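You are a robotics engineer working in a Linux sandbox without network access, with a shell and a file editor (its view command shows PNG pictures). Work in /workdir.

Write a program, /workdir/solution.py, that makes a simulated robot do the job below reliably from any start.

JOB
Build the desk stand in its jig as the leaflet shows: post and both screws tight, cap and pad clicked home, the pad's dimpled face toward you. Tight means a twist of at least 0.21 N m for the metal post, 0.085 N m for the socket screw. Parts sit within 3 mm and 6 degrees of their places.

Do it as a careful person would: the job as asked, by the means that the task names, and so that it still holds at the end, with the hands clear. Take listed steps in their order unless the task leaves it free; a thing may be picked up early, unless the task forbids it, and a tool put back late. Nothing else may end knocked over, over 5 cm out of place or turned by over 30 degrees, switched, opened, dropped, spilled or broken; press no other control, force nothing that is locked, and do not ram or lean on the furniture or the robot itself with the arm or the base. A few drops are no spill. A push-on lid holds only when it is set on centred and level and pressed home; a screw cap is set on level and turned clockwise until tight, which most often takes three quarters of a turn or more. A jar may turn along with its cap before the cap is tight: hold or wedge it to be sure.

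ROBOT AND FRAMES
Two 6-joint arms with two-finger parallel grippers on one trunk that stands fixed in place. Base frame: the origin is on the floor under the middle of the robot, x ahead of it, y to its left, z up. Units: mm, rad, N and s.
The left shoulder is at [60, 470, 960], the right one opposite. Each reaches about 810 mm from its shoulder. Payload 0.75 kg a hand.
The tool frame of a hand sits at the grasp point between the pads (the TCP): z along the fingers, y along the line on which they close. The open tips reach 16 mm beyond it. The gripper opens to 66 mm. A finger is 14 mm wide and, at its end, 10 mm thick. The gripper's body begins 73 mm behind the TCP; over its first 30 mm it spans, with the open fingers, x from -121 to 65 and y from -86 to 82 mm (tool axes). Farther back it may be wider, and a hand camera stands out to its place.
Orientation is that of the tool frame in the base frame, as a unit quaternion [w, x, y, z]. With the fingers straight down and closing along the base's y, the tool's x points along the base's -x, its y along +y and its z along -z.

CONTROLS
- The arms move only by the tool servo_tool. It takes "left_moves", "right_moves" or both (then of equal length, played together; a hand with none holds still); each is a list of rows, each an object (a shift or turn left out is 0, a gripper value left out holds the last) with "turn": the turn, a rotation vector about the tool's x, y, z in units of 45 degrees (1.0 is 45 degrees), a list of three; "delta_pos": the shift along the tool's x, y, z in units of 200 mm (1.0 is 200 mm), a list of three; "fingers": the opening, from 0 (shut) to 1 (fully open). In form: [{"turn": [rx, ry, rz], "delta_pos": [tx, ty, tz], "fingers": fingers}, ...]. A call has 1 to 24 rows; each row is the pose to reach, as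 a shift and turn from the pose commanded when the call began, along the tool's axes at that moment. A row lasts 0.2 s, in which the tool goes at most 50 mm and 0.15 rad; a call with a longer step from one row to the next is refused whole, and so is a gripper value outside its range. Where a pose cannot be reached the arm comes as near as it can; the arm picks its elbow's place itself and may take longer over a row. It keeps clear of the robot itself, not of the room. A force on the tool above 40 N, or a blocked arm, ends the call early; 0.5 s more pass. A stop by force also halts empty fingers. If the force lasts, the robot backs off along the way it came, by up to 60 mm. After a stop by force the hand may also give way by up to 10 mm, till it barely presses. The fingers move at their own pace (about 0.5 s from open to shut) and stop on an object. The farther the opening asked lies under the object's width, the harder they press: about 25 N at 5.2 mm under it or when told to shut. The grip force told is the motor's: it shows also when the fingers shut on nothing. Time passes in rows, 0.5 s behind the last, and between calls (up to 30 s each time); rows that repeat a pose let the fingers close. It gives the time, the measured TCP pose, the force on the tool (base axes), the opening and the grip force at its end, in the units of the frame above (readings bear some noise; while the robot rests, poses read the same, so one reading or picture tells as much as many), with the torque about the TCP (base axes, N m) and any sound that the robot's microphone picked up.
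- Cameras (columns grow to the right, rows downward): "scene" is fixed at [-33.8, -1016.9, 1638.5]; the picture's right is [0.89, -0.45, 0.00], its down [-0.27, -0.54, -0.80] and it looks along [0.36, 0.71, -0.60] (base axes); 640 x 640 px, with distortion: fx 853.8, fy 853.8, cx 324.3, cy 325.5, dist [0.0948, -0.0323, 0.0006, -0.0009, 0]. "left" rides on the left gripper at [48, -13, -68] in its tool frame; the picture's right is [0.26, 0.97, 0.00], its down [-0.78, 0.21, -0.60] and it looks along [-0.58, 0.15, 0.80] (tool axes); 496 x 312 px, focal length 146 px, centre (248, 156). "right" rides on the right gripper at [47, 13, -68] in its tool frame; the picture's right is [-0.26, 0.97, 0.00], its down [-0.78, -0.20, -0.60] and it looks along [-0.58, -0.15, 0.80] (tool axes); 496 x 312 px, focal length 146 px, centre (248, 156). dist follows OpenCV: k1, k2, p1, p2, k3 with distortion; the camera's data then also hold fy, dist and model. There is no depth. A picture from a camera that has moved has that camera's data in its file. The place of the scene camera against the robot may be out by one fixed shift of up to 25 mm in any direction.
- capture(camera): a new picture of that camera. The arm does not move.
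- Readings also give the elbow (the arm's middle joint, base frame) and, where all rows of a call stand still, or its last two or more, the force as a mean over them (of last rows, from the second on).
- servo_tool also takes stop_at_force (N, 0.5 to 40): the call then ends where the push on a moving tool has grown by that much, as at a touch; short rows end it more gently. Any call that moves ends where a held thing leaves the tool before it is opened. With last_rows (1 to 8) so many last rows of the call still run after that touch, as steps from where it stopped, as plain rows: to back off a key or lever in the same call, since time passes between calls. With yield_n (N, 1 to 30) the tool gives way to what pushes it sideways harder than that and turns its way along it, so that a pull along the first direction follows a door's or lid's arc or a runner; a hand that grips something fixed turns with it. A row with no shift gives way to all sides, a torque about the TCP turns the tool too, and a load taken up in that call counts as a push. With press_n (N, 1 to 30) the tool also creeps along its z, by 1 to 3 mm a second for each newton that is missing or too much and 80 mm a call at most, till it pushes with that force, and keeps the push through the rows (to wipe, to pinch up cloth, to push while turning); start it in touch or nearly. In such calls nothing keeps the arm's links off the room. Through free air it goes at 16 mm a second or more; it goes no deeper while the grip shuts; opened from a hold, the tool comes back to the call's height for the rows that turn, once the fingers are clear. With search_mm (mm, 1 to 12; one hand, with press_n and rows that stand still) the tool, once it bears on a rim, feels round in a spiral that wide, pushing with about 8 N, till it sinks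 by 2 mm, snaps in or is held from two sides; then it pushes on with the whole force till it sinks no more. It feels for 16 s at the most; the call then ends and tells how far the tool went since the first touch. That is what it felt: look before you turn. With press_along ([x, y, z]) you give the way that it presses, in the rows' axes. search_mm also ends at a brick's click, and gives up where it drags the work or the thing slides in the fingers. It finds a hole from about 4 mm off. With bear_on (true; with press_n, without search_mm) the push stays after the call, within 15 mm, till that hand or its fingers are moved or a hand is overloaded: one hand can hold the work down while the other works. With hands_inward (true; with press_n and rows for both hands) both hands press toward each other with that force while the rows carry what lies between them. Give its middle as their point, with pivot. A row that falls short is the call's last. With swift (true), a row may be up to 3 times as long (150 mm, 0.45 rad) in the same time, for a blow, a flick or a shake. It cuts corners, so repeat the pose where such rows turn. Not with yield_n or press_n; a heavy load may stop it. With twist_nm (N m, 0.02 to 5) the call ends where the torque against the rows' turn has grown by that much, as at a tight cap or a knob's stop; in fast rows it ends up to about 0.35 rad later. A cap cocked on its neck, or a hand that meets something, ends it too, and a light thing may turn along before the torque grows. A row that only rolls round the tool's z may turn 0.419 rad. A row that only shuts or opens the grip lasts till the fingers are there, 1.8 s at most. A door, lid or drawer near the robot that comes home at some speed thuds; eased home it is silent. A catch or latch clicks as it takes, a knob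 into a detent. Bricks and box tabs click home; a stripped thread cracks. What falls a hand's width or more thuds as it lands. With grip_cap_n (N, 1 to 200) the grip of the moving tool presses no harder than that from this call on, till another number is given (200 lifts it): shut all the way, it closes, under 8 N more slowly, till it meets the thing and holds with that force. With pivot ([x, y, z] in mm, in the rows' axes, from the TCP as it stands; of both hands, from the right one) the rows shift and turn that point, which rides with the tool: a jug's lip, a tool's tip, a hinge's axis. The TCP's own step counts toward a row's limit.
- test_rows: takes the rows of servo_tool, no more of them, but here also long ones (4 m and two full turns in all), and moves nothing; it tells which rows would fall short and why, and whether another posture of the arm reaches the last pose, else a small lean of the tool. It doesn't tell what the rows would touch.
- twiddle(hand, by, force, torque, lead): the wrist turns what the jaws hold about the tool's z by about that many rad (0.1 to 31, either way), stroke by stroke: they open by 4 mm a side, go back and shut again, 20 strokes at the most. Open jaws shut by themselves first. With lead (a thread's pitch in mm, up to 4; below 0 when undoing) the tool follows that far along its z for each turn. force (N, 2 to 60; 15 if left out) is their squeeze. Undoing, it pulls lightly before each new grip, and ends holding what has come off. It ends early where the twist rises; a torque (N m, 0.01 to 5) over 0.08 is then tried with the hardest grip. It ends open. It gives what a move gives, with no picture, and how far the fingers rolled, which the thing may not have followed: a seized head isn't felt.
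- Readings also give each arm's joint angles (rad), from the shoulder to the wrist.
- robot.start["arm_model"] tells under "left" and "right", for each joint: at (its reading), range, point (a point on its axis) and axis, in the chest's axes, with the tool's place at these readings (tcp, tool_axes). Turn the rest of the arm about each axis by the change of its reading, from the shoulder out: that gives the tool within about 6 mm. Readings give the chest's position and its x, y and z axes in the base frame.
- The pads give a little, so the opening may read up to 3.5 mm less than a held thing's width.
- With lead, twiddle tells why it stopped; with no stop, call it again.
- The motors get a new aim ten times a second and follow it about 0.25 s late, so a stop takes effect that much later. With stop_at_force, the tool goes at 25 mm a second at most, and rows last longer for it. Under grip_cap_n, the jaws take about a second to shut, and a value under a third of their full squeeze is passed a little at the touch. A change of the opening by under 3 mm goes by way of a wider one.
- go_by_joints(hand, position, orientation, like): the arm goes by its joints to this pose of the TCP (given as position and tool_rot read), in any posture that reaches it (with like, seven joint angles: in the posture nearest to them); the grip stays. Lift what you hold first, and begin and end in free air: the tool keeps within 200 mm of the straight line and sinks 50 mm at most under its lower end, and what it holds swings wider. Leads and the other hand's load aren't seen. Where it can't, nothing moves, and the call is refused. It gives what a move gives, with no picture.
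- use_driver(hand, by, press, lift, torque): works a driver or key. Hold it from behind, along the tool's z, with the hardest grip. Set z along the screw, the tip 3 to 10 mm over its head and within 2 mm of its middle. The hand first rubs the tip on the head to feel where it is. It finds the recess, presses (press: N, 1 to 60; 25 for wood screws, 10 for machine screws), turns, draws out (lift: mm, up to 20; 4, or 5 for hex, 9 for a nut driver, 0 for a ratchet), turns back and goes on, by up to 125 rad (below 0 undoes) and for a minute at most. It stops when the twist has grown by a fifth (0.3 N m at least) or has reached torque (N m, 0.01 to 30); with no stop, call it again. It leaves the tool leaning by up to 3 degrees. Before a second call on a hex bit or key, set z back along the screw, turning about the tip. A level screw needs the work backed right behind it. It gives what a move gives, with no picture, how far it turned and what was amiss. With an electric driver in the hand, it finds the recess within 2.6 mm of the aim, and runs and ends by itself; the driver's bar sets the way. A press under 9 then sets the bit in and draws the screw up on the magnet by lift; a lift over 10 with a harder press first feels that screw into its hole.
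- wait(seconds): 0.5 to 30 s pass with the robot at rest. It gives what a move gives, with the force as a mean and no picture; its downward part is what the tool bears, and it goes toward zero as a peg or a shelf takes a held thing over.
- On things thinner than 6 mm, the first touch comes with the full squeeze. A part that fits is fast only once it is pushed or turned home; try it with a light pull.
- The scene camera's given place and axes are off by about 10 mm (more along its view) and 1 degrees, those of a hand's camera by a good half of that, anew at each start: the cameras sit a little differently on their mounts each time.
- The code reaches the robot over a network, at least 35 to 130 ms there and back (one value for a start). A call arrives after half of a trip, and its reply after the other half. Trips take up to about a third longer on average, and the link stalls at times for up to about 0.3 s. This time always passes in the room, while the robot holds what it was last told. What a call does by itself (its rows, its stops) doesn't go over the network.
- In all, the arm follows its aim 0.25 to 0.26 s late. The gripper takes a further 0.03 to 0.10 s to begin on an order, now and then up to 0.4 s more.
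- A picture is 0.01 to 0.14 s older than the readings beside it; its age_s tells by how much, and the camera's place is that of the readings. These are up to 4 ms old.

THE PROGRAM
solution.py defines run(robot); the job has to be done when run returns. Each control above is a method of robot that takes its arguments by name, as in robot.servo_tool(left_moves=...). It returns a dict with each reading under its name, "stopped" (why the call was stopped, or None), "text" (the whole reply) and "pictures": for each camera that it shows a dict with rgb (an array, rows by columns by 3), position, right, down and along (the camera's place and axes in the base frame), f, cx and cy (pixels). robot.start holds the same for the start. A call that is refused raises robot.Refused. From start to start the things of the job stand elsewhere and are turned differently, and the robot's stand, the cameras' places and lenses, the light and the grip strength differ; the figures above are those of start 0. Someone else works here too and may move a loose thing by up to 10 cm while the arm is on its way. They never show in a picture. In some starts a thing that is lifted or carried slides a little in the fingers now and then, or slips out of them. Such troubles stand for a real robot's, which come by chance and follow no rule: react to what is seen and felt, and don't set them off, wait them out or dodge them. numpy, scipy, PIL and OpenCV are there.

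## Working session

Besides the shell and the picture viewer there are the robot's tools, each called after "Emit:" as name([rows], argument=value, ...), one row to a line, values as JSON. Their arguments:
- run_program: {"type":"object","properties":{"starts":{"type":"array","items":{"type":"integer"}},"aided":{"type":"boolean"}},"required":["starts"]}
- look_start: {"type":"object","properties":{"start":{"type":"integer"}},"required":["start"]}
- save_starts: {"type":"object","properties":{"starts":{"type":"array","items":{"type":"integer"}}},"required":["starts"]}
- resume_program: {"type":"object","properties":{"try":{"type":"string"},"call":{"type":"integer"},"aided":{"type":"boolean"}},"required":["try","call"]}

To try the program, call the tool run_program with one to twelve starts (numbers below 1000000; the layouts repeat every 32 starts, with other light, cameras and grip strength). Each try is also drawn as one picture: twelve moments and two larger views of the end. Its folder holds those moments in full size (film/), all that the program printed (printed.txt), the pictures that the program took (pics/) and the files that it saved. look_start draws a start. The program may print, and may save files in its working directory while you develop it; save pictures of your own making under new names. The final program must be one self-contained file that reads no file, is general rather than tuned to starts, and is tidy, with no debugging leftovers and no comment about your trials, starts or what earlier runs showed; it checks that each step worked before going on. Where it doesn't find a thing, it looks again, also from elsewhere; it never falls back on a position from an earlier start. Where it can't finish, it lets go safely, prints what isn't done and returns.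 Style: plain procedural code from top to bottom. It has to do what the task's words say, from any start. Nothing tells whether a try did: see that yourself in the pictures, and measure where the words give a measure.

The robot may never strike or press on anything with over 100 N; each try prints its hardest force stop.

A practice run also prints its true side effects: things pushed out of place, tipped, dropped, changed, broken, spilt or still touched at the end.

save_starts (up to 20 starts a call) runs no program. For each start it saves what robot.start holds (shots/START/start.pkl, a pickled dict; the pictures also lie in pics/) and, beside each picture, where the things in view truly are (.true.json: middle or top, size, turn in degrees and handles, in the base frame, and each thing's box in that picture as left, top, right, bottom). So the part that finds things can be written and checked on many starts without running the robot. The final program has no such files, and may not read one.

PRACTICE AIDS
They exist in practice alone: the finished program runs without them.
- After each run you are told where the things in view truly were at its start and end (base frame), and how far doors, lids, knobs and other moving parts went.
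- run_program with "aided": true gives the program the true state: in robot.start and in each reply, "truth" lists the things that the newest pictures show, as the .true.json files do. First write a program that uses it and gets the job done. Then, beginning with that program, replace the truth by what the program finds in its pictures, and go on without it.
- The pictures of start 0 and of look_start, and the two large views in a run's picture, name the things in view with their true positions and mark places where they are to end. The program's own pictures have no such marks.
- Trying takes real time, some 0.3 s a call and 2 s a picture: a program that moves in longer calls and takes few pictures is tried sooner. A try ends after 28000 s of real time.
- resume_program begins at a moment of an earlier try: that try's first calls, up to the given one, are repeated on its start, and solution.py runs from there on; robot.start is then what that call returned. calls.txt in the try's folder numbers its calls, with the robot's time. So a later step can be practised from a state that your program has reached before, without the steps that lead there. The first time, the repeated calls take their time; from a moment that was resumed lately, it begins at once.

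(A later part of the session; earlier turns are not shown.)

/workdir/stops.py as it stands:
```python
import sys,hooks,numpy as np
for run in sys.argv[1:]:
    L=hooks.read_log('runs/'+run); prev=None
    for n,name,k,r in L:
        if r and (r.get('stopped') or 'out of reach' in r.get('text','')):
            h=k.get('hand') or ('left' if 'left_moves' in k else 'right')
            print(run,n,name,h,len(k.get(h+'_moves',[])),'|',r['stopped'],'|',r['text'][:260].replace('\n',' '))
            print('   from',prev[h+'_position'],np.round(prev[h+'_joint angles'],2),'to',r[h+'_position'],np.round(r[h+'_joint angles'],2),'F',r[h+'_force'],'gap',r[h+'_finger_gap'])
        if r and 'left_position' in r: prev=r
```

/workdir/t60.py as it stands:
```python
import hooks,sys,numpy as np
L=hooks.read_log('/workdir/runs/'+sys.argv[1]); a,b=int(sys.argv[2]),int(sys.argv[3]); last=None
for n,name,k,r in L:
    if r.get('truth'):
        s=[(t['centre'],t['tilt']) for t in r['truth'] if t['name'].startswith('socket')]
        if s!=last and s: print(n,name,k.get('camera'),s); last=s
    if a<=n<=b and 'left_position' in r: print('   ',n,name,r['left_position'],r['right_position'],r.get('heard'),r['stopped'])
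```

```bash
cd /workdir; sed -n 420,780p src/p6_handling.py
```

```text
        return at(*(hover * down / down[2] + shift)) @ over_seat(name, close)

    slack = .7 if kind_of(name) in STURDY else .55
    for tries in (2, 3, 3, 3):
        settle(hand, goal(), spot, .8 * slack, 1.2, tries, state['play'])
        watch_load(hand, .1)
        state['play'] = state['errors'][hand][6:12].copy()
        if is_at(hand, goal(), spot, slack, 1.3):
            break
    if np.hypot(*miss_of(hand, goal(), spot)[:2]) > 3:
        raise RuntimeError('the ' + name + ' cannot be brought over its seat')


def wiggle(hand, sway, roll):
    """Sways the wrist round in loops and rolls it to and fro while the hand bears down. Gives how far it sank."""
    tip = apply(pose_of(hand), PINCH)
    aim = at_ease(hand) * (1 - LEAN) + joints_for(hand, state['command'][hand]) * LEAN
    bend = np.linalg.pinv(joint_effects(hand, tip)[:2, 3:5], .2)
    steer(hand, [aim + np.clip(min(k, 19 - k) / 4, 0, 1) * np.r_[0, 0, 0, sway * bend @ [np.cos(k), np.sin(k)], roll * np.sin(.65 * k)]
                 for k in range(21)])
    return tip[2] - apply(pose_of(hand), PINCH)[2]


def work_down(name, hand, floor, enough, firm):
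    """Bears the part down toward a floor over its seat. Where it catches, a firm hand wiggles it. Gives whether it got low enough."""
    held_up = 0
    for share in (0, .6, 1) if firm else (0,):
        if share:
            held_up -= wiggle(hand, 7 * share, 3.5 * DEG * share * (kind_of(name) not in ROUND))
        held_up = bear_down(hand, FIRM if firm or name in SCREWS else LIGHT, above_seat(name)[2] - floor, held_up)
        if above_seat(name)[2] < enough:
            break
    if above_seat(name)[2] > enough - .7:
        if firm or name in SCREWS:
            may_have_shifted()
        look_at_load(hand, .3 if name in SCREWS else 1)
    return above_seat(name)[2] < enough


def enter(name, hand, pecks):
    """Pecks round the seat until the part goes in. A screw first touches the top of its washer, to learn its own height."""
    base, _, _, close = SEATS[name]
    inside = 1.5 if name == 'foot' else close - 3
    sight = seat_of(name)[:3, 3] - locate_camera(hand)[0][:3, 3]
    axes = rot_z(np.arctan2(sight[1], sight[0]))[:, :2]
    if name in SCREWS:
        line_up(name, hand, axes @ (0, 5))
        bear_down(hand, FIRM, 12)
        pin(name, np.eye(4), base, at(z=SHAPES['cup'][0][4]), spread(FREE, .2, FREE, FREE))
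    for shift in pecks:
        line_up(name, hand, STRIDES.get(kind_of(name), 1.3) * axes @ shift)
        if work_down(name, hand, inside - .8, inside, kind_of(name) in STURDY):
            return True
        if name != 'foot':
            inside = max(inside, min(above_seat(name)[2], close + .5) - 2.6)
    return False


def rest_height(name):
    """How far over its seat a part comes to lie: a tower bears it up where the collar droops."""
    return max(0, apply(pose_of('jig'), FORKS[name])[2] - seat_of(name)[2, 3]) if name in FORKS else 0


def lower(name, hand):
    """Takes the entered part down to its seat. Where it lands beside its fork, it is lifted and set down again."""
    rest = rest_height(name)
    while above_seat(name)[2] > rest + 13:
        before = above_seat(name)[2]
        glide(hand, over_seat(name, max(before - 14, rest + 9)))
        if before - above_seat(name)[2] < 1.5:
            break
    for nudge in (0, .8, -.8, 0) if name in FORKS else ():
        if work_down(name, hand, rest - 3, rest + 2, True):
            return True
        jig = pose_of('jig')
        fork = apply(invert(seat_of(name)) @ jig, FORKS[name])[0]
        aside = apply(invert(jig) @ pose_of(name), np.array([fork, 0, 0]))[1]
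        glide(hand, at(*jig[:3, 1] * (nudge - .5 * aside)) @ over_seat(name, rest + 10))
    return work_down(name, hand, rest - 3, rest + 2 + (name == 'dome'), True) or name not in ('post', *FORKS) and above_seat(name)[2] < 8


def feed(hand):
    """Works an entered screw down onto its thread."""
    held_up = bear_down(hand, FIRM, 8)
    bear_down(hand, FIRM, 4, held_up - wiggle(hand, 3.5, 0))


def clicks_due(*names):
    """How many of the parts that click, among the built and the named, have not been heard to hold."""
    return len(set(CLICKED) & {*state['built'], *names}) - state['sounds'].count('snap') + state['sounds'].count('pop')


def press_home(name, hand):
    """Presses harder and harder until the part clicks. Gives whether it did, or is down all the same."""
    held_up, snaps = 0, state['sounds'].count('snap')
    if above_seat(name)[2] > 9:
        glide(hand, over_seat(name, 6))
    while clicks_due(name) > 0 and state['sounds'].count('snap') == snaps and held_up < 26 / STIFFNESS:
        held_up += 3.5 - sink(hand, 3.5)
    if held_up > 20:
        sink(hand, 12 - held_up)
    return state['sounds'].count('snap') > snaps or clicks_due(name) <= 0 or above_seat(name)[2] < 3


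def insert(name, way):
    """Takes the held part onto its seat. A washer is only started on its pin, since it would flip if it were pushed."""
    hand = way['hand']
    for pecks in PECKS * 2 if name == 'pad' else PECKS[:2] if name in FORKS else PECKS:
        bring(name, way)
        if kind_of(name) in ('nylon', 'cup'):
            line_up(name, hand, 0)
            return bear_down(hand, LIGHT, above_seat(name)[2] - SEATS[name][3] + (2.3 if kind_of(name) == 'nylon' else 4.5))
        if enter(name, hand, pecks):
            if name in SCREWS:
                return feed(hand)
            if (press_home if name in CLICKED else lower)(name, hand):
                return
    raise RuntimeError('the ' + name + ' did not go home')


def shows_seated(name, view, last, least):
    """Whether a view shows a part, left at a pose, on its seat."""
    seat, kind = seat_of(name), kind_of(name)
    base = 'jig' if name in FORKS else SEATS[name][0]
    pose = invert(pose_of(base)) @ seat @ at(z=rest_height(name), yaw=yaw_of(invert(seat) @ last))
    put(name, base, pose, spread(1.8, .6, 3, 0) if kind == 'cup' else spread(.6, 1.2, 1.5, 0 if kind in ROUND else 4 if name == 'foot' else 2))
    may_have_shifted()
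    track_all(view, None)
    toned, support = has_its_tone(view, name), support_of(view, name)
    lie = to_twist(invert(seat_of(name)) @ pose_of(name))
    if name in CLICKED and clicks_due(name) <= 0:
        return True
    if name == 'foot' and (np.hypot(*lie[3:5]) > 2.2 * DEG or abs(lie[5]) > 4 * DEG) or not toned:
        return False
    return support > least and np.hypot(*lie[:2]) < (5 if kind == 'cup' else 2.5)


def is_seated(name, hand, last, least=.3):
    """Looks whether a part that has left the hand lies on its seat, if need be from elsewhere too."""
    seat = seat_of(name)
    point = np.r_[apply(seat, TAB.mean(0) * (name == 'foot'))[:2], top_of(name, seat)]
    return shows_seated(name, snapshot(hand), last, least) or any(shows_seated(name, view, last, least + .05) for view in peek(point, .6))


def step_back(name, hand):
    """Draws the hand back until its camera sees a seat from aside: from above, a washer that hangs on its pin looks seated."""
    T = pose_of(hand)
    back = T[:3, 0] * [1, 1, 0] / np.hypot(*T[:2, 0])
    short = 55 - (locate_camera(hand)[0] - seat_of(name))[:3, 3] @ back
    if short > 12:
        travel(hand, within_reach(hand, at(*short * back) @ T))


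def tamp(name, way, depth):
    """Rubs with the fingertips, astride the pin and to a depth below its top, on a washer that hangs there, so that it drops."""
    hand, tips = way['hand'], PINCH + [0, 0, 6.5]

    def top():
        return seat_of(name) @ at(z=SEATS[name][3], yaw=way['turn']) @ frame(way['grip'][:3, :3]) @ frame(p=-tips)

    travel(hand, within_reach(hand, raised(top(), 25)), gap=16)
    look(hand, SEATS[name][0])
    move(hand, raised(top(), 13), pace=10)
    down = joint_effects(hand, apply(pose_of(hand), tips))[:3, 1]
    settle(hand, at(*7 * down / down[2]) @ top(), tips, .8, 1.2, 3)
    held_up = bear_down(hand, LIGHT, 7 + depth)
    for sway in (4, 7):
        if miss_of(hand, top(), tips)[2] < depth - 1:
            held_up -= wiggle(hand, sway, 0)
            held_up = bear_down(hand, LIGHT, depth - miss_of(hand, top(), tips)[2], held_up)
    open_and_rise(hand, way['width'])


def crosswise(name, way):
    """Another way for the hand to stand over a washer's pin, with the fingers closing across their last line."""
    place = raised(seat_of(name), SEATS[name][3] - 5)
    lines = (place @ grips_on(name)[0])[..., :3, 1] @ (place @ at(yaw=way['turn']) @ way['grip'])[:3, 1]
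    costs = efforts(name, place, spares=[0]) + 20 * lines ** 2 + FREE * (np.array(HANDS) != way['hand'])[:, None, None]
    other = best_way(name, costs, precise=False)
    return dict(other, turn=0) if other['cost'] < 30 else way


def let_go(name, way):
    """Opens the hand and looks at the part. Gives whether it lies on its seat."""
    hand, last = way['hand'], pose_of(name)
    hand_over(name, None)
    open_and_rise(hand, way['width'])
    if kind_of(name) == 'nylon':
        step_back(name, hand)
        for depth in (5, 9, 11):
            if shows_seated(name, snapshot(hand), last, .3):
                break
            way = crosswise(name, way) if depth > 5 else way
            tamp(name, way, depth)
            step_back(name, hand)
    return is_seated(name, hand, last)


def centre(name, point, slack):
    """Shifts a part that has a point beside its place, by shutting the fingers round that place."""
    for _ in range(3):
        off = (apply(resting(name), point) - apply(seat_of(name), point)) * [1, 1, 0]
        size = np.linalg.norm(off)
        if size < slack:
            break
        unfit = 12 * (1 - (closing_lines(name) @ off / size) ** 2) + FREE * (np.array(grips_on(name)[1]) > 30)[:, None]
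        way = cheapest(name, [best_way(name, efforts(name, resting(name)) + unfit)])
        approach(name, way)
        shift = at(*-off * min(1, 5 / size))
        grasp(name, dict(way, grip=invert(resting(name)) @ shift @ resting(name) @ way['grip']))
        open_and_rise(way['hand'], way['width'])
        is_seated(name, way['hand'], resting(name) @ at(yaw=min(1, 5 / size) * wrap(yaw_of(seat_of(name)) - yaw_of(pose_of(name)))))


def bed(name, base, place):
    """Tells the filter that a part lies flat on its base."""
    pin(name, np.eye(4), base, place @ at(yaw=yaw_of(invert(pose_of(base)) @ pose_of(name))), spread(FREE, .35, .5, FREE))


def secure():
    """Presses the cap or the pad again where one was heard to pop off."""
    for name in CLICKED * 2:
        if name in state['built'] and clicks_due() > 0:
            way = cheapest(name, [best_way(name, efforts(name, resting(name)))])
            may_have_shifted()
            approach(name, way)
            grasp(name, way)
            press_home(name, way['hand'])
            open_and_rise(way['hand'], way['width'])


# ---------------------------------------------------------------- tightening

PITCH, ROLL_END = 1.25, 2.35
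AXLE = np.array([0, 0, 16.5])
# What a threaded part bears on and how far over that it ends, how high the fingertips may hold it, its width there,
# how far it surely turns freely, the torque beyond friction that shows it tight, and how many grips must find that.
THREADS = {'post': ('foot', 37, (100, 80, 68), 32, 22, .26, 1),
           'screw1': ('cup1', -6.6, (7.2,), 9.6, 37, .06, 4),
           'screw2': ('cup2', -6.6, (7.2,), 9.6, 37, .06, 4)}


def twist_on(hand):
    return -pose_of(hand)[:3, 2] @ state['reply'][hand + '_moment']


def roll_of(hand):
    return SIDE[hand] * state['joints'][hand][5]


def roll_to(hand, aim, roll, pace):
    start = SIDE[hand] * aim[5]
    angles = np.linspace(start, roll, 2 + int(abs(roll - start) / pace))
    steer(hand, [aim + (SIDE[hand] * angle - aim[5]) * ROLL for angle in angles])


def wind_up(hand, torque, faceted):
    """Turns on in small steps. Gives whether the wrist came to bear the torque: steadily, or at the corners of a faceted head.

    Fingers that slip round such a head work it toward their edge, so the turn also ends where the hand is drawn aside.
    """
    step, least, most = (8 * DEG, 8, 17) if faceted else (4.5 * DEG, 4, 7)
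    aim, start, borne = at_ease(hand), pose_of(hand), [0] * 3
    for count in range(1, most + 1):
        steer(hand, [aim + SIDE[hand] * count * step * ROLL])
        borne.append(twist_on(hand))
        enough = np.mean(sorted(borne)[-2:] if faceted else borne[-4:]) >= torque
        if enough and count >= least or faceted and np.linalg.norm(miss_of(hand, start, AXLE)) > 3:
            break
    relax(hand)
    return enough


def turning_pose(name, hand, height):
    """The tool over a threaded part, its roll wound back, tilted only as far as its reach asks.

    The fingers close across the jig and so centre the part; the collar, which turns along a little, is set back by as much.
    """
    jig, part = pose_of('jig'), pose_of(name)
    point = apply(part, (pose_of(THREADS[name][0])[2, 3] + height - part[2, 3]) * UP)
    point -= jig[:3, 1] * np.clip(apply(invert(jig), point)[1] - (name == 'screw1'), -2.2, 2.2)
    out = point - SHOULDER[hand]
    heading = np.arctan2(out[1], out[0])
    grip = at(yaw=(heading - yaw_of(jig) + 2.8) % np.pi - 2.8) @ frame(p=-AXLE) @ at(-things[name]['ahead'])
    poses = [frame(rot_z(heading) @ rot_y(-tilt) @ DOWN, point) @ grip for tilt in np.arange(0, 20, .5) * DEG]
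    return next((T for T in poses if stretch(hand, T) < REACH - (14 if name in SCREWS else 3)), within_reach(hand, poses[-1]))


def stroke(name, hand):
    """Turns the gripped part on: freely while it surely runs free, then bit by bit. Gives whether it bore the torque."""
    free_turn, torque = THREADS[name][4:6]
    part, start = things[name], roll_of(hand)
    turned, idle = part['turned'], part['idle']
    if name in SCREWS and turned > free_turn - .3:
        return wind_up(hand, np.median(idle) + torque, True)
    while roll_of(hand) < ROLL_END - .1:
        bearing = at_ease(hand) + (friction(state['joints'][hand])[1] + .1 * DEG * (turned < 5)) * LEAN
        aim = min(max(start + free_turn - turned, roll_of(hand) + (.3 if name in SCREWS else .8)), ROLL_END)
        part['turned'] = turned + aim - start
        roll_to(hand, bearing, aim, .15 if turned < 2 else .3)
        if part['turned'] < free_turn - 1:
            idle.append(twist_on(hand))
        if name in SCREWS:
            return False
        if twist_on(hand) > np.median(idle) + .6 * torque:
            break
    felt = roll_of(hand) < ROLL_END - .1 or twist_on(hand) > np.median(idle) + .6 * torque or turned > free_turn
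    return felt and wind_up(hand, np.median(idle) + torque, False)


def tighten(name):
    """Turns a part in, stroke by stroke. A hand that a stroke draws aside had it off its axis, and aims better next time."""
    base, end, heights, width, free_turn, _, proofs = THREADS[name]
    part = things[name] = {'turned': 0, 'tight': 0, 'ahead': 1.5, 'idle': [.03] * 3, **things[name]}
    hand = min(HANDS, key=lambda hand: np.linalg.norm(pose_of(name)[:3, 3] - SHOULDER[hand]) - 15 * SIDE[hand] * (name in SCREWS))
    height = next((height for height in heights if stretch(hand, turning_pose(name, hand, height)) < 578), heights[-1])
    top = top_of(name, pose_of(name)) - pose_of(base)[2, 3]

    def to_go():
        return max(pose_of(name)[2, 3] - pose_of(base)[2, 3] - end, 0)

    def hold():
        return turning_pose(name, hand, height + .5 * to_go())

    park(OTHER[hand])
    travel(hand, turning_pose(name, hand, top + 25), gap=width + 14)
    look(hand, name)
    move(hand, turning_pose(name, hand, top + 6), pace=10)
    look(hand, name)
    move(hand, *[turning_pose(name, hand, level) for level in np.linspace(top + 3, height + 3, 4)], pace=10, gap=width + 10)
    for count in range(30):
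        if gap_of(hand) < width + 8:
            set_gap(hand, width + 10)
        if count % 3 == 0 or part['turned'] > free_turn - 7 or not is_at(hand, hold(), AXLE, 1.2, 2):
            if part['turned'] < free_turn + 3:
                may_have_shifted()
            look(hand, name)
        settle(hand, hold(), AXLE, .8, .9, 4)
        set_gap(hand, 0)
        if not -3.5 < gap_of(hand) - width < 2:
            raise RuntimeError('the fingers missed the ' + name)
        start, turned, gripped = roll_of(hand), part['turned'], pose_of(hand)
        part['tight'] += stroke(name, hand)
        roll = roll_of(hand) - start
        off_axis = (apply(invert(gripped) @ pose_of(hand), AXLE)[:2] @ [1, 1j] * (1 - np.exp(-1j * roll))).real / 4
        part.update(turned=turned + roll, ahead=np.clip(part['ahead'] - .7 * off_axis, -.5, 3.5),
                    pose=raised(part['pose'], -min(.92 * roll * PITCH / (2 * np.pi), to_go())))
        loosen(name, spread(.1, .3, .3, 0) * (turned < free_turn))
        set_gap(hand, width + (6.5 if name == 'screw2' else 10))
        roll_to(hand, at_ease(hand), start, .4)
        if part['tight'] >= proofs:
            break
    move(hand, *[turning_pose(name, hand, level) for level in np.linspace(height + 8, top + 25, 4)], pace=12)
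    if part['tight'] < proofs:
        raise RuntimeError('the ' + name + ' did not come tight')
    for built, on, place in [('collar', 'post', SEATS['collar'][1])] * (name == 'screw1') + [(name, base, at(z=end))]:
        loosen(built, spread(0, 1, 2, 0))
        bed(built, on, place)
    look(hand, name)
```

```bash
cd /workdir; cat tt.sh part.sh; cat runs/057_start141/printed.txt | tail -20; ./tt.sh 057_start141 1470 1530 | cut -c1-220 | head -70
```

```text
#!/bin/bash
# tt.sh RUN FROM TO [all]: trace lines
awk -v a=${2:-0} -v b=${3:-99999} 'match($0,/\[[0-9]+\]/){n=substr($0,RSTART+1,RLENGTH-2)+0} n>=a&&n<=b' runs/$1/trace.txt | if [ -z "$4" ]; then grep -v "^\[[0-9]*\]   \| CK "; else cat; fi | cut -c1-${W:-190}
#!/bin/bash
# part.sh RUN PART [all]: trace of one part's step
python - "$@" <<'P' | cut -c1-${W:-175}
import sys,re
run,part=sys.argv[1:3]; L=open(f'/workdir/runs/{run}/trace.txt').read().split('\n'); blocks=[[]]
for l in L:
    blocks[-1].append(l)
    if ' CK ' in l and 'hover' not in l: blocks.append([])
b=next((b for b in blocks if b and f' CK {part} ' in b[-1]),blocks[-1])
for l in b:
    if len(sys.argv)>3 or not re.match(r'\[\d+\]   ',l) and ' CK ' not in l: print(l)
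P
[147] Trouble: the fingers missed the screw2
[195] Trouble: the fingers missed the screw2
[237] Trouble: the right arm fell short
[1300] DRAGGED 1 est[ 540 -491  759] err(-3.8 -6.5 -0.4) tilt 0 yaw -94/-94 
[1492] Trouble: an arm was stopped
[1523] Trouble: an arm was stopped
[1554] Trouble: an arm was stopped
[1585] Trouble: an arm was stopped
enough time 2082 16
[1474] approach screw2 True 0.58 est[446 348 753] err(32.4 492.8 -146.1) tilt 0
[1492] order servo_tool RuntimeError('an arm was stopped') None
[1492] !! Trouble: an arm was stopped
[1500] seen_close screw2 True [446. 348. 753.] 57 35 22 17 15 34 33 15 16 16 27 57 47 16 57 LYING est[445 348 753] err(31.4 493.2 -146.1) tilt 0
[1500] find_again screw2   est[445 348 753] err(31.4 493.2 -146.1) tilt 0
[1500] PLAN screw2 left cost 4.9 tilt 54 w 9.6 LYING relay [440. 345.]
[1505] approach screw2 True 0.59 est[445 349 753] err(30.9 494.2 -146.1) tilt 0
[1523] order servo_tool RuntimeError('an arm was stopped') None
[1523] !! Trouble: an arm was stopped
```

```bash
cd /workdir; cat src/p4_motion.py
```

```text
# ---------------------------------------------------------------- moving

REACH, SHOULDER_STOP = 594., 1.22
LEAN, ROLL = np.eye(6)[[1, 5]]
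RUN_UP = np.array([.55, -.6, -.8, 0, 0, 1.2]) * DEG
STIFFNESS = .8
OVER_LOOSE, LOW_CARRY = TABLE + 130, TABLE + 40
PINCH = np.array([3., 0., 10.])
FINGER_POINTS = np.vstack([np.linspace(a, b, 6) for a, b in (
    ((9.5, 0, 16.5), (22, 7, -55)), ((-5, 0, 16.5), (-23, 6, -46)), ((9.5, 10, 16.5), (19, 24, -28)), ((-5, 10, 16.5), (-19, 24, -28)),
    ((20, 30, -36), (22, 45, -60)), ((-20, 30, -36), (-22, 45, -60)), ((3, 12, 2), (0, 45, -60)))])
# The gripper's rail, its bracket, the hand camera, the mount opposite to it, and the wrist.
BODY_POINTS = np.array([(x, y, z) for xs, ys, zs in (
    ((-34, 0, 34), np.linspace(-86, 86, 9), (-70, -105)), ((-34, 0, 34), (-56, 56), (-124,)), ((50, 65), (-32, 0, 32), (-62, -80, -98)),
    (np.linspace(-121, -50, 5), (-26, 0, 26), (-82, -130)), ((-38, 0, 38), (-30, 0, 30), range(-235, -110, 22)))
    for x in xs for y in ys for z in zs], float)
ARM_MARGINS = np.r_[np.zeros(2 * len(FINGER_POINTS)), np.full(len(BODY_POINTS), 6), np.full(8, 42)]


def order(control, **arguments):
    """Calls the robot. A part that slips out, or an arm that is stopped, ends the step at hand."""
    reply = getattr(state['robot'], control)(**arguments)
    state['sounds'] += reply.get('heard') or ''
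    if reply['stopped']:
        state['command'] = dict.fromkeys(HANDS)
    if control != 'go_by_joints' or reply['stopped']:
        take_reply(reply)
        for hand in HANDS:
            name = held_by(hand)
            if name and (gap_of(hand) < things[name]['width'] - 5.5 or 'left the tool' in (reply['stopped'] or '')):
                lose(name, True)
                raise RuntimeError('the ' + name + ' slipped out')
    if reply['stopped']:
        raise RuntimeError('an arm was stopped')
    return reply


def lose(name, dropped):
    state['lost'][name], state['dropped'] = pose_of(name), name if dropped else None
    del things[name]


def tool_pose(point, heading, tilt=0.):
    """The tool pinching at a point, its camera looking along a heading, its fingers tilted that way."""
    return frame(rot_z(heading) @ rot_y(-tilt) @ DOWN, point) @ frame(p=-PINCH)


def raised(T, height):
    return frame(T[:3, :3], T[:3, 3] + height * UP)


def within_reach(hand, T, reach=REACH):
    """The pose, drawn toward the shoulder at its own height as far as the arm needs."""
    T = T.copy()
    for _ in range(200):
        if stretch(hand, T) <= reach and joints_for(hand, T)[1] < SHOULDER_STOP:
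            break
        inward = (SHOULDER[hand] - T[:3, 3] + WRIST * T[:3, 2])[:2]
        T[:2, 3] += 2 * inward / np.linalg.norm(inward)
    return T


def leaned_in(hand, T, reach):
    """The pose, leaned toward the shoulder about its own point as far as the arm needs."""
    out = np.arctan2(*(T[:3, 3] - SHOULDER[hand])[1::-1])
    poses = [frame(rot_z(out) @ rot_y(-lean) @ rot_z(-out) @ T[:3, :3], T[:3, 3]) for lean in np.arange(0, 37, 1.5) * DEG]
    return within_reach(hand, next((T for T in poses if stretch(hand, T) <= reach), poses[-1]), reach)


def readings_for(hand, T):
    """The joint readings at which the tool truly is at T."""
    q = joints_for(hand, T)
    return q - error_basis(hand, q) @ state['errors'][hand][:-6]


def leg(hand, start, end, pace):
    """Poses along a straight line, turning as the joints would, a row apart."""
    q0, q1 = joints_for(hand, start), joints_for(hand, end)
    count = int(1 + max(np.linalg.norm(end[:3, 3] - start[:3, 3]) / pace, abs(q1 - q0).max() / .13))
    return [frame(chain(hand, q0 + s * (q1 - q0))[0][:3, :3], start[:3, 3] + s * (end[:3, 3] - start[:3, 3]))
            for s in np.arange(1, count + 1) / count]


def friction(q):
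    """A joint rests at its command plus a lag, give or take a band. Gives both; the shoulder's grow with its load."""
    links = chain('left', q)[3]
    shoulder = .58 * np.hypot(*(links[0] + links[1])[:2])
    return np.array([0, .25 + shoulder, .55, 0, 0, 0]) * DEG, np.array([.15, shoulder, .3, .15, .25, .28]) * DEG


def at_ease(hand):
    """The command that leaves every joint where it is, in the middle of its band."""
    return state['joints'][hand] - friction(state['joints'][hand])[0]


def swing(hand, *aims):
    """Commands the joints to aims that are close by, and lets them come to rest."""
    for aim in aims:
        T = within_reach(hand, chain(hand, aim)[0], REACH + 6)
        order('go_by_joints', hand=hand, position=T[:3, 3].tolist(), like=list(state['reply'][hand + '_joint angles']),
              orientation=np.roll(Rotation.from_matrix(T[:3, :3]).as_quat(), 1).tolist())
        state['command'][hand] = T
    order('wait', seconds=.5)


def steer(hand, aims, gap=None):
    """Commands the joints through a list of aims."""
    if state['command'][hand] is None:
        swing(hand, at_ease(hand))
    poses = [state['command'][hand]]
    for q in aims:
        T = within_reach(hand, chain(hand, q)[0], REACH + 5)
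        start, step = poses[-1], to_twist(invert(poses[-1]) @ T)
        turn = .41 if abs(step[:5]).max() < 1e-7 else .147
        count = int(1 + max(np.linalg.norm(step[:3]) / 49, np.linalg.norm(step[3:]) / turn))
        poses += [start @ from_twist(step * (k + 1) / count) for k in range(count)]
    state['command'][hand] = None
    while len(poses) > 1:
        shifts = [to_twist(invert(poses[0]) @ T) for T in poses[1:25]]
        count = next((k + 1 for k, d in enumerate(shifts) if np.linalg.norm(d[3:]) > 2.7), len(shifts))
        rows = [{'delta_pos': (d[:3] / 200).tolist(), 'turn': (d[3:] / (45 * DEG)).tolist()} for d in shifts[:count]]
        if gap is not None:
            rows[0]['fingers'] = gap / OPENING
        if 'out of reach' in order('servo_tool', **{hand + '_moves': rows})['text']:
            return swing(hand, at_ease(hand))
        del poses[:count]
    state['command'][hand] = poses[0]


def move(hand, *goals, pace=40., gap=None):
    """Takes the tool through true poses along straight lines, easing into the last."""
    poses = [pose_of(hand)]
    for goal in goals:
        poses += leg(hand, poses[-1], goal, pace)
    path = [readings_for(hand, T) for T in poses]
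    path[-1:] = [path[-1] + share * (path[-2] - path[-1]) for share in (.35, .1, 0, 0, 0)]
    aims, edge = [], np.zeros(6)
    for before, q in zip(path, path[1:]):
        lag, band = friction(q)
        edge = np.clip(edge + 8 * (q - before), -band, band)
        aims.append(q - lag + edge)
    steer(hand, aims, gap)
    if np.linalg.norm((pose_of(hand) - within_reach(hand, goals[-1], REACH + 5))[:3, 3]) > 18:
        swing(hand, at_ease(hand))
        raise RuntimeError('the ' + hand + ' arm fell short')


def joint_effects(hand, point):
    """How a point that rides on the hand shifts and turns with each joint."""
    _, axes, points, _ = chain(hand, state['joints'][hand])
    return np.c_[np.cross(axes, point - points), axes].T


def miss_of(hand, goal, spot):
    return apply(goal, spot) - apply(pose_of(hand), spot)


def is_at(hand, goal, spot, side, height):
    miss = miss_of(hand, goal, spot)
    return np.hypot(*miss[:2]) < side and abs(miss[2]) < height and np.trace(goal[:3, :3].T @ pose_of(hand)[:3, :3]) > 2.9993


def settle(hand, goal, spot, side, height, tries, play=0):
    """Brings a spot on the tool to where the goal has it.

    Single joints stick and jump, but the same short run-up of all joints ends alike each time.
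    So the run-up is repeated, its aim trimmed by the last miss. It also leaves the same play in the joints.
    """
    J = joint_effects(hand, apply(pose_of(hand), spot))
    away = RUN_UP.copy()
    away[3:5] = np.clip(-np.linalg.lstsq(J[:2, 3:5], J[:2] @ RUN_UP, rcond=.01)[0], -3 * DEG, 3 * DEG)
    for attempt in range(tries):
        if is_at(hand, goal, spot, side, height):
            break
        q = readings_for(hand, at(*state['trim'][hand]) @ goal)
        lag, band = friction(q)
        edge = np.sign(away) * band
        swing(hand, q - lag + away + edge, q - lag - edge)
        state['errors'][hand][6:12] = play
        miss = miss_of(hand, goal, spot)
        state['trim'][hand] = np.clip(state['trim'][hand] + miss * (.85 if abs(miss).max() > 1 else .55), -5, 5)


def sink(hand, depth):
    """Lowers the shoulder's command by some mm; where the hand is held up, each mm presses with about 0.8 N. Gives the way gone."""
    tip = apply(pose_of(hand), PINCH)
    shoulder = joints_for(hand, state['command'][hand])[1] - depth / joint_effects(hand, tip)[2, 1]
    swing(hand, at_ease(hand) * (1 - LEAN) + shoulder * LEAN)
    return tip[2] - apply(pose_of(hand), PINCH)[2]


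def glide(hand, goal):
    """Goes on to a pose a little farther down, where a part that is held fits closely."""
    q = readings_for(hand, at(*state['trim'][hand]) @ goal)
    lag, band = friction(q)
    edge = np.clip(4 * (q - state['joints'][hand]) / DEG, -1, 1)
    swing(hand, q - lag + band * edge, q - lag + band * np.maximum(edge, 2 * LEAN - 1))


def relax(hand):
    steer(hand, [at_ease(hand)])


def set_gap(hand, gap, force=200):
    order('servo_tool', grip_cap_n=force, **{hand + '_moves': [{'fingers': gap / OPENING}] * 2})


def held_by(hand):
    return next((name for name, thing in things.items() if thing['on'] == hand), None)


def arm_points(hand, T, gap):
    """Points on the fingers, the gripper and the forearm."""
    elbow, wrist = chain(hand, joints_for(hand, T))[2][2:4]
    fingers = [finger_points(FINGER_POINTS, side, gap) for side in (-1, 1)]
    return np.vstack([apply(T, np.vstack(fingers + [BODY_POINTS])), np.linspace(wrist, elbow, 8)])


def room_round(points, but=()):
    """How far points stay from the known things and from the robot's platform."""
    room = clearance(PLATFORM, points)
    if 'leaflet' in state:
        local = apply(invert(state['leaflet']), points)
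        near = local[..., 1] > -40
        room[near] = np.minimum(clearance(WALL, local[near]), clearance(LEAFLET, local[near] @ UPRIGHT))
    for name in things:
        if name not in but:
            local, (middle, radius) = apply(invert(pose_of(name)), points), BALL[kind_of(name)]
            near = (np.hypot(local[..., 0] - middle[0], local[..., 1] - middle[1]) < radius + 60) & (local[..., 2] < middle[2] + radius + 60)
            room[near] = np.minimum(room[near], clearance(OBSTACLES[kind_of(name)], local[near]))
    return room


def arm_room(hand, poses, gap, but=()):
    """For each pose, the room that is left between the arm and the things or the table."""
    points = np.array([arm_points(hand, T, gap) for T in poses])
    room = np.minimum(room_round(points, but), points[..., 2] - TABLE + 4)
    if 'jig' in things:
        room = np.minimum(room, clearance(NEIGHBOURS, apply(invert(pose_of('jig')), points)))
    return (room - ARM_MARGINS).min(1)


def joints_allow(hand, T):
    q = joints_for(hand, T)
    return stretch(hand, T) <= REACH and (q > JOINT_LOW).all() and (q < JOINT_HIGH).all()


def travel(hand, goal, gap=None):
    """Goes up, across as low as is clear of everything, and down to the goal. A load is carried low and slowly."""
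    start, load = pose_of(hand), held_by(hand)
    hanging, pace = np.array([[0., 0., 17.]]), 25 if load else 40
    if load:
        hanging = np.vstack([hanging, apply(things[load]['pose'], OUTLINE[kind_of(load)])])

    def room_along(poses):
        return np.minimum(arm_room(hand, poses, max(gap or 0, gap_of(hand)), [load]),
                          room_round(np.array([apply(T, hanging) for T in poses]), [load]).min(1) - 7)

    def shaft(T, height):
        """Poses from a height down toward T. Beyond the arm's reach they are drawn in or, where that leaves no room, leaned in."""
        steps = [raised(T, up) for up in np.linspace(height, 0, int(height / pace) + 1, endpoint=False)]
        drawn, leaned = ([fit(hand, step, max(584, stretch(hand, T))) for step in steps] for fit in (within_reach, leaned_in))
        room = np.minimum(room_along(drawn), 3).sum()
        return leaned if room < 3 * len(steps) and np.minimum(room_along(leaned), 3).sum() > room + 3 else drawn

    lowest = [apply(T, hanging)[:, 2].min() for T in (start, goal)]
    far = np.linalg.norm(goal[:2, 3] - start[:2, 3]) > 40 or np.trace(goal[:3, :3].T @ start[:3, :3]) < 2.9
    for level in np.arange(min(lowest) if not far else LOW_CARRY if load else OVER_LOOSE, 1100, 15):
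        up, down = (shaft(T, max(0, level - low)) for T, low in zip((start, goal), lowest))
        if room_along(up[:1] + leg(hand, up[0], down[0], 20)).min() > far * (6 if level >= OVER_LOOSE else 14):
            break
    if gap and gap > gap_of(hand) + 3 and arm_room(hand, [start], gap)[0] < 5:
        move(hand, *up[::-1])
        del up[1:]
    move(hand, *up[::-1], up[0], down[0], *down, goal, pace=pace, gap=gap)


def park(hand):
    place = tool_pose((270, -SIDE[hand] * 470, 1040), 0)
    if np.linalg.norm(pose_of(hand)[:3, 3] - place[:3, 3]) > 60:
        travel(hand, place)
```

```bash
cd /workdir; ./tt.sh 057_start141 1474 1493 all | cut -c1-200 | head -40; sed -n 1488,1494p runs/057_start141/calls.txt | cut -c1-250;  python stops.py 057_start141 | cut -c1-250; ./tt.sh 057_start141 1585 1680 | cut -c1-170 | head -30
```

```text
[1474]   look l screw2:0.58
[1474] approach screw2 True 0.58 est[446 348 753] err(32.4 492.8 -146.1) tilt 0
[1476]   look l screw2:0.54
[1491]   settle 5 (0.1 0.1 3.8) trim (-4.1 3.4 -5.0) stretch 456
[1492] order servo_tool RuntimeError('an arm was stopped') None
[1492] !! Trouble: an arm was stopped
1488 2168.0 s wait
1489 2168.9 s go_by_joints
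1490 2169.8 s go_by_joints
1491 2170.9 s wait
1492 2171.8 s servo_tool
1493 2173.2 s servo_tool
1494 2174.1 s go_by_joints
057_start141 233 servo_tool right 24 | None | time: 543.2 left_position: [266.6, 480.3, 1055.1] left_tool_rot: [-0.024, 0.036, 0.999, 0.025] left_force: [0.2, 0.2, 0.7] left_moment: [0.04, 0.03, 0.02] left_finger_gap: 66.1 left_gripper_force: 0.0 lef
   from [440.6, -149.9, 956.3] [0.57 0.62 0.   1.04 0.34 1.63 0.31] to [447.8, -324.3, 958.4] [ 0.21  0.76  0.    0.96  0.4   2.19 -2.5 ] F [4.8, 1.0, 0.7] gap 8.4
057_start141 1492 servo_tool left 2 | stopped in row 1 (left hand): the force on the tool passed its limit at 40 N (the readings are from after the stop); the commanded pose is now the measured one | time: 2171.8 left_position: [449.3, 331.2, 773.1] 
   from [451.9, 331.3, 772.0] [ 0.53  0.7   0.    1.61 -0.44  1.15 -0.81] to [449.3, 331.2, 773.1] [ 0.53  0.69  0.    1.62 -0.43  1.15 -0.8 ] F [-4.8, 4.0, 0.8] gap 18.7
057_start141 1523 servo_tool left 2 | stopped in row 1 (left hand): the force on the tool passed its limit at 40 N (the readings are from after the stop); the commanded pose is now the measured one | time: 2218.0 left_position: [448.3, 330.8, 771.9] 
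   from [449.2, 331.5, 772.0] [ 0.53  0.69  0.    1.63 -0.44  1.14 -0.8 ] to [448.3, 330.8, 771.9] [ 0.53  0.69  0.    1.63 -0.44  1.14 -0.8 ] F [0.2, 0.6, 1.2] gap 10.9
057_start141 1554 servo_tool left 2 | stopped in row 1 (left hand): the force on the tool passed its limit at 40 N (the readings are from after the stop); the commanded pose is now the measured one | time: 2263.6 left_position: [444.4, 330.3, 772.6] 
   from [448.8, 330.9, 772.1] [ 0.54  0.69  0.    1.63 -0.45  1.14 -0.8 ] to [444.4, 330.3, 772.6] [ 0.54  0.68  0.    1.65 -0.44  1.14 -0.8 ] F [-5.6, 2.9, 1.3] gap 11.9
057_start141 1585 servo_tool left 2 | stopped in row 1 (left hand): the force on the tool passed its limit at 40 N (the readings are from after the stop); the commanded pose is now the measured one | time: 2309.9 left_position: [441.2, 332.8, 772.1] 
   from [444.1, 333.7, 772.2] [ 0.54  0.68  0.    1.66 -0.45  1.13 -0.79] to [441.2, 332.8, 772.1] [ 0.54  0.68  0.    1.66 -0.45  1.13 -0.79] F [-3.7, 1.4, 1.5] gap 16.9
[1585] order servo_tool RuntimeError('an arm was stopped') None
[1585] !! Trouble: an arm was stopped
[1593] seen_close screw2 True [440. 352. 753.] 59 37 22 18 15 33 34 8 17 15 37 59 41 10 58 LYING est[439 351 753] err(25.1 496.3 -146.1) tilt 0
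[1593] find_again screw2   est[439 351 753] err(25.1 496.3 -146.1) tilt 0
[1593] PLAN screw2 left cost 4.9 tilt 54 w 9.6 LYING relay [440. 345.]
[1598] approach screw2 True 0.57 est[438 352 753] err(24.2 496.6 -146.1) tilt 0
[1616] grasp screw2 left gap 9.1 F 26.8
[1618] pick screw2   gap 9.0 est[439 350 780] err(24.8 494.9 -119.3) tilt 0
s6:2.9 s3:0.2 [1638]   look l screw2:0.44
[1638] set_down screw2   est[438 344 750] err(24.2 489.2 -149.0) tilt 0
[1643] seen_close screw2 True [438. 344. 750.] 64 64 29 33 21 25 27 29 37 36 28 17 27 32 65  est[437 344 750] err(23.1 488.5 -149.0) tilt 0
[1643] find_again screw2   est[437 344 750] err(23.1 488.5 -149.0) tilt 0
[1643] PLAN screw2 left cost 7.0 tilt 0 w 9.6  relay [335.   0.]
[1647] approach screw2 True 0.58 est[437 344 750] err(22.9 488.8 -149.0) tilt 0
[1662] grasp screw2 left gap 8.6 F 27.2
[1664] pick screw2   gap 8.6 est[439 344 777] err(25.5 489.0 -122.0) tilt 0
```

```bash
cd /workdir; cat runs/057_start146/printed.txt | tail -8; ./part.sh 057_start146 arm | head -90
```

```text
[126] Trouble: it found no way there; nothing moved
[160] Trouble: it found no way there; nothing moved
[197] Trouble: it found no way there; nothing moved
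[1150] Trouble: the arm did not go home
enough time 1419 9
[846] approach collar True 0.58 est[407 -40 877] err(-8.6 4.5 0.8) tilt 1 yaw -95/-96
[858] grasp collar right gap 10.2 F 31.8
[861] shows_seated collar True 0.55 lie(-0.1 0.3 0.2 -0.4 1.1 -2.0) est[407 -40 876] err(-8.1 4.8 0.4) tilt 1 yaw -91/-91
[861] centre collar   est[407 -40 876] err(-8.1 4.8 0.4) tilt 1 yaw -91/-91
[861] PLAN arm right cost 2.8 tilt 12 w 17.5  
[865] approach arm True 0.47 est[ 452 -474  750] err(-4.9 5.4 0.1) tilt 0 yaw 97/96
[874] grasp arm right gap 17.1 F 31.8
[876] pick arm   gap 17.1 est[ 452 -474  776] err(-5.1 5.4 1.2) tilt 0 yaw 96/96
[881] bring arm  (0.6 0.2 24.0) gap 17.1 est[407 -90 913] err(-6.7 4.0 0.3) tilt 1 yaw -89/-89
[912] (0.6 0.2 24.0) lined (1.0 1.2 20.7) play (-0.2 -0.3 0.8 0.1 -0.7 -0.0)
s6:3.6 s4:0.9 [917]   look r arm:0.48 in(-33.8 0.1 10.9) lean(0.4 -1.0) (1.6 0.2 16.9)
[942] (1.6 0.2 16.9) lined (1.1 1.6 21.4) play (-0.2 -0.4 0.7 -0.1 -0.6 -0.2)
[943] go_by_joints  pop F [-6.0, -8.4, 1.3] gap 17.0 (1.1 1.6 21.4)
s6:4.6 s5:0.5 [947]   look r arm:0.47 in(-33.6 0.5 10.4) lean(0.2 -0.0) (2.0 2.0 16.6)
[978] (2.0 2.0 16.6) lined (1.3 2.9 21.8) play (0.0 -0.2 1.2 -0.3 -1.4 -0.1)
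s6:5.0 s5:0.5 [983]   look r arm:0.48 in(-33.6 0.6 10.6) lean(0.1 0.1) (2.0 3.4 16.8)
[1005] (2.0 3.4 16.8) lined (0.7 0.3 23.2) play (-0.2 -0.1 0.9 -0.3 -1.9 -0.1)
s6:5.4 s5:1.0 [1010]   look r arm:0.48 in(-33.4 0.7 10.2) lean(0.1 0.2) (2.4 0.2 16.8)
[1010] enter arm False (2.4 0.2 16.8) gap 17.0 est[408 -89 904] err(-7.8 2.8 1.4) tilt 4 yaw -89/-90
[1012] SLID 0.43>0.48 arm:0.48 in(-33.9 0.2 11.6) lean(-0.9 2.5) (1.2 2.1 45.2) est[407 -87 933] err(-7.1 2.6 0.9) tilt 3 yaw -89/-90
[1014] bring arm  (1.2 2.1 27.7) gap 17.0 est[407 -87 915] err(-8.3 3.7 -0.7) tilt 0 yaw -88/-89
[1042] (1.2 2.1 27.7) lined (0.7 1.8 21.3) play (0.1 -0.3 0.6 -0.3 -1.1 0.0)
s6:3.7 s4:0.4 [1047]   look r arm:0.50 in(-33.6 0.5 10.5) lean(0.4 -0.7) (1.7 2.6 17.6)
[1066] (1.7 2.6 17.6) lined (0.3 2.0 21.3) play (-0.1 -0.3 0.5 -0.4 -1.1 0.1)
s6:3.4 s3:0.3 [1071]   look r arm:0.48 in(-33.4 0.6 10.1) lean(0.1 -0.3) (1.4 2.7 18.1)
[1093] (1.4 2.7 18.1) lined (2.2 0.8 22.2) play (-0.5 0.0 -0.2 0.3 -0.6 -1.0)
s6:3.9 s4:0.5 [1098]   look r arm:0.47 in(-33.4 0.6 10.3) lean(0.1 0.0) (3.2 1.5 18.1)
[1123] (3.2 1.5 18.1) lined (-0.1 0.6 19.1) play (0.0 -0.3 0.2 -0.1 -0.8 -0.2)
s6:0.9 [1126]   look r arm:0.48 in(-33.4 0.7 10.1) lean(0.1 -0.8) (1.0 1.4 18.5)
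[1145] (1.0 1.4 18.5) lined (2.7 2.0 21.0) play (-0.6 0.2 -0.1 0.1 -0.8 -0.8)
s6:3.2 s3:0.2 [1150]   look r arm:0.50 in(-33.6 0.6 10.7) lean(-0.0 0.5) (4.1 2.9 17.8)
[1150] enter arm False (4.1 2.9 17.8) gap 17.0 est[410 -85 905] err(-7.8 3.2 1.0) tilt 3 yaw -89/-90
[1150] !! Trouble: the arm did not go home
s6:3.1 s3:0.8 [1164]   look r arm:0.47
[1164] set_down arm   est[ 452 -472  750] err(-5.5 5.9 0.1) tilt 0 yaw 97/96
[1164] centre collar   est[407 -38 875] err(-7.7 7.0 0.5) tilt 3 yaw -91/-86
[1164] PLAN arm right cost 2.8 tilt 12 w 17.5  
[1168] approach arm True 0.46 est[ 452 -472  750] err(-5.3 6.2 0.2) tilt 0 yaw 97/96
[1174] grasp arm right gap 16.6 F 32.1
[1176] pick arm   gap 16.6 est[ 452 -472  778] err(-5.2 5.8 1.6) tilt 0 yaw 97/96
[1181] bring arm  (0.5 0.9 26.8) gap 16.6 est[407 -87 914] err(-7.5 3.3 -0.0) tilt 1 yaw -89/-89
[1206] (0.5 0.9 26.8) lined (0.8 1.8 21.1) play (-0.1 -0.1 0.4 -0.2 -0.1 0.2)
s6:3.2 s3:0.4 [1211]   look r arm:0.49 in(-34.1 0.2 10.6) lean(0.2 -0.8) (1.8 2.5 18.2)
[1233] (1.8 2.5 18.2) lined (0.7 1.6 20.6) play (0.0 -0.1 0.2 -0.2 -0.1 0.2)
s6:2.5 s2:0.3 [1238]   look r arm:0.48 in(-34.1 0.5 10.7) lean(-0.4 0.5) (2.2 2.3 17.9)
[1257] (2.2 2.3 17.9) lined (1.7 2.8 21.3) play (-0.3 0.2 -0.3 -0.2 0.2 0.0)
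s6:3.0 s3:0.2 [1262]   look r arm:0.47 in(-34.2 0.5 10.8) lean(-0.3 0.3) (2.9 3.7 18.1)
[1281] (2.9 3.7 18.1) lined (0.8 0.3 21.1) play (-0.0 -0.0 0.2 -0.2 0.0 0.4)
s6:2.6 s3:0.2 [1286]   look r arm:0.49 in(-33.9 0.6 10.2) lean(0.2 -0.5) (2.1 1.4 18.9)
[1286] enter arm False (2.1 1.4 18.9) gap 16.5 est[408 -86 906] err(-7.7 3.0 2.0) tilt 3 yaw -89/-90
[1290] bring arm  (0.4 3.0 25.1) gap 16.5 est[407 -85 912] err(-7.4 3.5 1.2) tilt 3 yaw -89/-90
[1315] (0.4 3.0 25.1) lined (2.0 1.6 21.6) play (-0.3 -0.0 -0.2 -0.1 -0.1 -0.3)
s6:2.8 s3:0.2 [1320]   look r arm:0.46 in(-34.1 0.6 10.6) lean(-0.3 0.4) (3.0 2.7 18.7)
[1342] (3.0 2.7 18.7) lined (0.3 2.7 20.5) play (-0.1 -0.1 0.4 -0.1 -0.2 0.1)
s6:2.2 s2:0.2 [1347]   look r arm:0.48 in(-34.0 0.5 10.3) lean(-0.1 -0.6) (1.5 3.8 18.8)
[1363] (1.5 3.8 18.8) lined (2.4 0.8 20.9) play (-0.5 0.4 -0.4 0.1 0.0 -0.6)
s6:2.4 s2:0.1 [1368]   look r arm:0.47 in(-34.1 0.5 10.7) lean(-0.2 0.3) (3.6 1.6 18.5)
[1393] (3.6 1.6 18.5) lined (0.2 1.4 21.7) play (-0.1 -0.0 0.4 -0.2 -0.1 0.2)
s6:3.3 s3:0.3 [1398]   look r arm:0.49 in(-34.0 0.5 10.1) lean(-0.1 -0.9) (1.5 2.0 18.7)
[1419] !! ENOUGH time
```

```bash
cd /workdir; ./tt.sh 057_start130 1500 1760 | cut -c1-170 | grep -v "lined" | head -40; python t60.py 057_start130 1540 1660 | tail -12
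```

```text
s6:5.9 s5:0.9 s2:0.2 [1521] insert cup2 5.309826181194012 (0.3 -0.2 1.9) gap 20.5 est[364 -79 924] err(-0.1 4.5 2.0) tilt 1
[1524] shows_seated cup2 True 0.59 lie(0.3 0.8 0.1 -0.3 -0.0 -15.2) est[365 -80 922] err(-1.4 3.5 0.3) tilt 0
[1524] let_go cup2 True  est[365 -80 922] err(-1.4 3.5 0.3) tilt 0
[1524] centre cup2   est[365 -80 922] err(-1.4 3.5 0.3) tilt 0
[1529] seen_close screw2 False [320. 164. 750.] -17 -17 -15 -15 -16 -16 -16 -16 -16 -16 -16 -16 -16 -16 -15  
[1545] seen_close screw2 False [427. 203. 758.] 3 2 14 11 2 4 6 11 8 -5 -1 16 15 6 12  
[1549] seen_close screw2 False [419. 115. 752.] 43 26 27 20 4 31 39 32 18 19 19 18 20 11 23 29  
[1554] seen_close screw2 False [313. 120. 760.] 18 4 15 -0 8 16 16 14 18 14 0 19 -0 14 19  
[1605] seen_close screw2 False [ 301. -465.  752.] 27 9 17 19 20 27 16 -1 20 15 4 13 -0 -3 27  
[1610] seen_close screw2 True [ 423. -145.  760.] 21 26 35 23 8 23 15 20 19 5 27 24 24 15 40 LYING est[ 413 -135  761] err(47.5 -141.2 -138.1) tilt 0
[1610] find_again screw2   est[ 413 -135  761] err(47.5 -141.2 -138.1) tilt 0
[1610] PLAN screw2 right cost 10.4 tilt 54 w 9.6 LYING relay [ 350. -195.]
[1615] approach screw2 True 0.40 est[ 408 -136  761] err(42.7 -141.9 -138.1) tilt 0
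[1635] !! Trouble: the fingers missed the screw2
[1642] seen_close screw2 False [ 408. -136.  761.] 26 26 22 7 16 17 16 2 17 19 17 27 15 21 28  
[1659] seen_close screw2 False [ 304. -137.  750.] 34 14 35 17 13 12 13 17 2 9 -0 8 29 14 10 26  
[1666] seen_close screw2 True [506.   3. 756.] 26 27 -5 12 -0 0 16 -6 -3 9 18 22 2 4 37  est[507   6 756] err(142.2 0.3 -143.0) tilt 0
[1666] find_again screw2   est[507   6 756] err(142.2 0.3 -143.0) tilt 0
[1666] PLAN screw2 right cost 4.7 tilt 30 w 9.6  
[1672] approach screw2 False 0.26 est[512  11 756] err(146.9 4.7 -143.0) tilt 0
[1679] seen_close screw2 False [512.  11. 756.] 43 42 30 5 23 28 26 17 32 19 24 21 15 18 37  
[1695] seen_close screw2 False [510. -69. 756.] 33 33 5 4 19 20 23 14 -8 4 28 20 14 25 31  
[1700] seen_close screw2 False [506.  23. 756.] 37 36 11 15 17 30 27 20 19 9 13 9 3 3 30  
[1704] seen_close screw2 False [500. 109. 756.] 47 48 6 11 10 31 23 27 29 12 6 2 12 16 47  
[1756] seen_close screw2 False [516. -18. 756.] 26 27 18 11 15 17 18 30 28 19 23 24 26 17 27  
    1641 servo_tool [275.5, 461.9, 1051.4] [407.2, -169.0, 824.6] None None
    1643 servo_tool [275.5, 461.9, 1051.4] [371.7, -103.7, 984.7] None None
    1644 servo_tool [275.5, 461.9, 1051.4] [357.5, -72.4, 945.1] None None
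    1646 servo_tool [275.5, 461.9, 1051.4] [329.7, -137.5, 904.1] None None
    1648 servo_tool [275.5, 461.9, 1051.4] [353.0, -201.1, 905.3] None None
    1650 servo_tool [275.5, 461.9, 1051.4] [413.7, -231.6, 903.2] None None
    1652 servo_tool [275.5, 461.9, 1051.4] [477.9, -207.3, 903.0] None None
    1654 servo_tool [275.5, 461.9, 1051.4] [288.1, -149.2, 895.7] None None
    1655 servo_tool [275.5, 461.9, 1051.4] [288.7, -148.6, 831.7] None None
    1657 servo_tool [275.5, 461.9, 1051.4] [302.1, -161.5, 876.0] None None
    1658 servo_tool [275.5, 461.9, 1051.4] [300.6, -160.3, 802.1] None None
    1660 servo_tool [275.5, 461.9, 1051.4] [268.8, -474.5, 1049.6] None None
```

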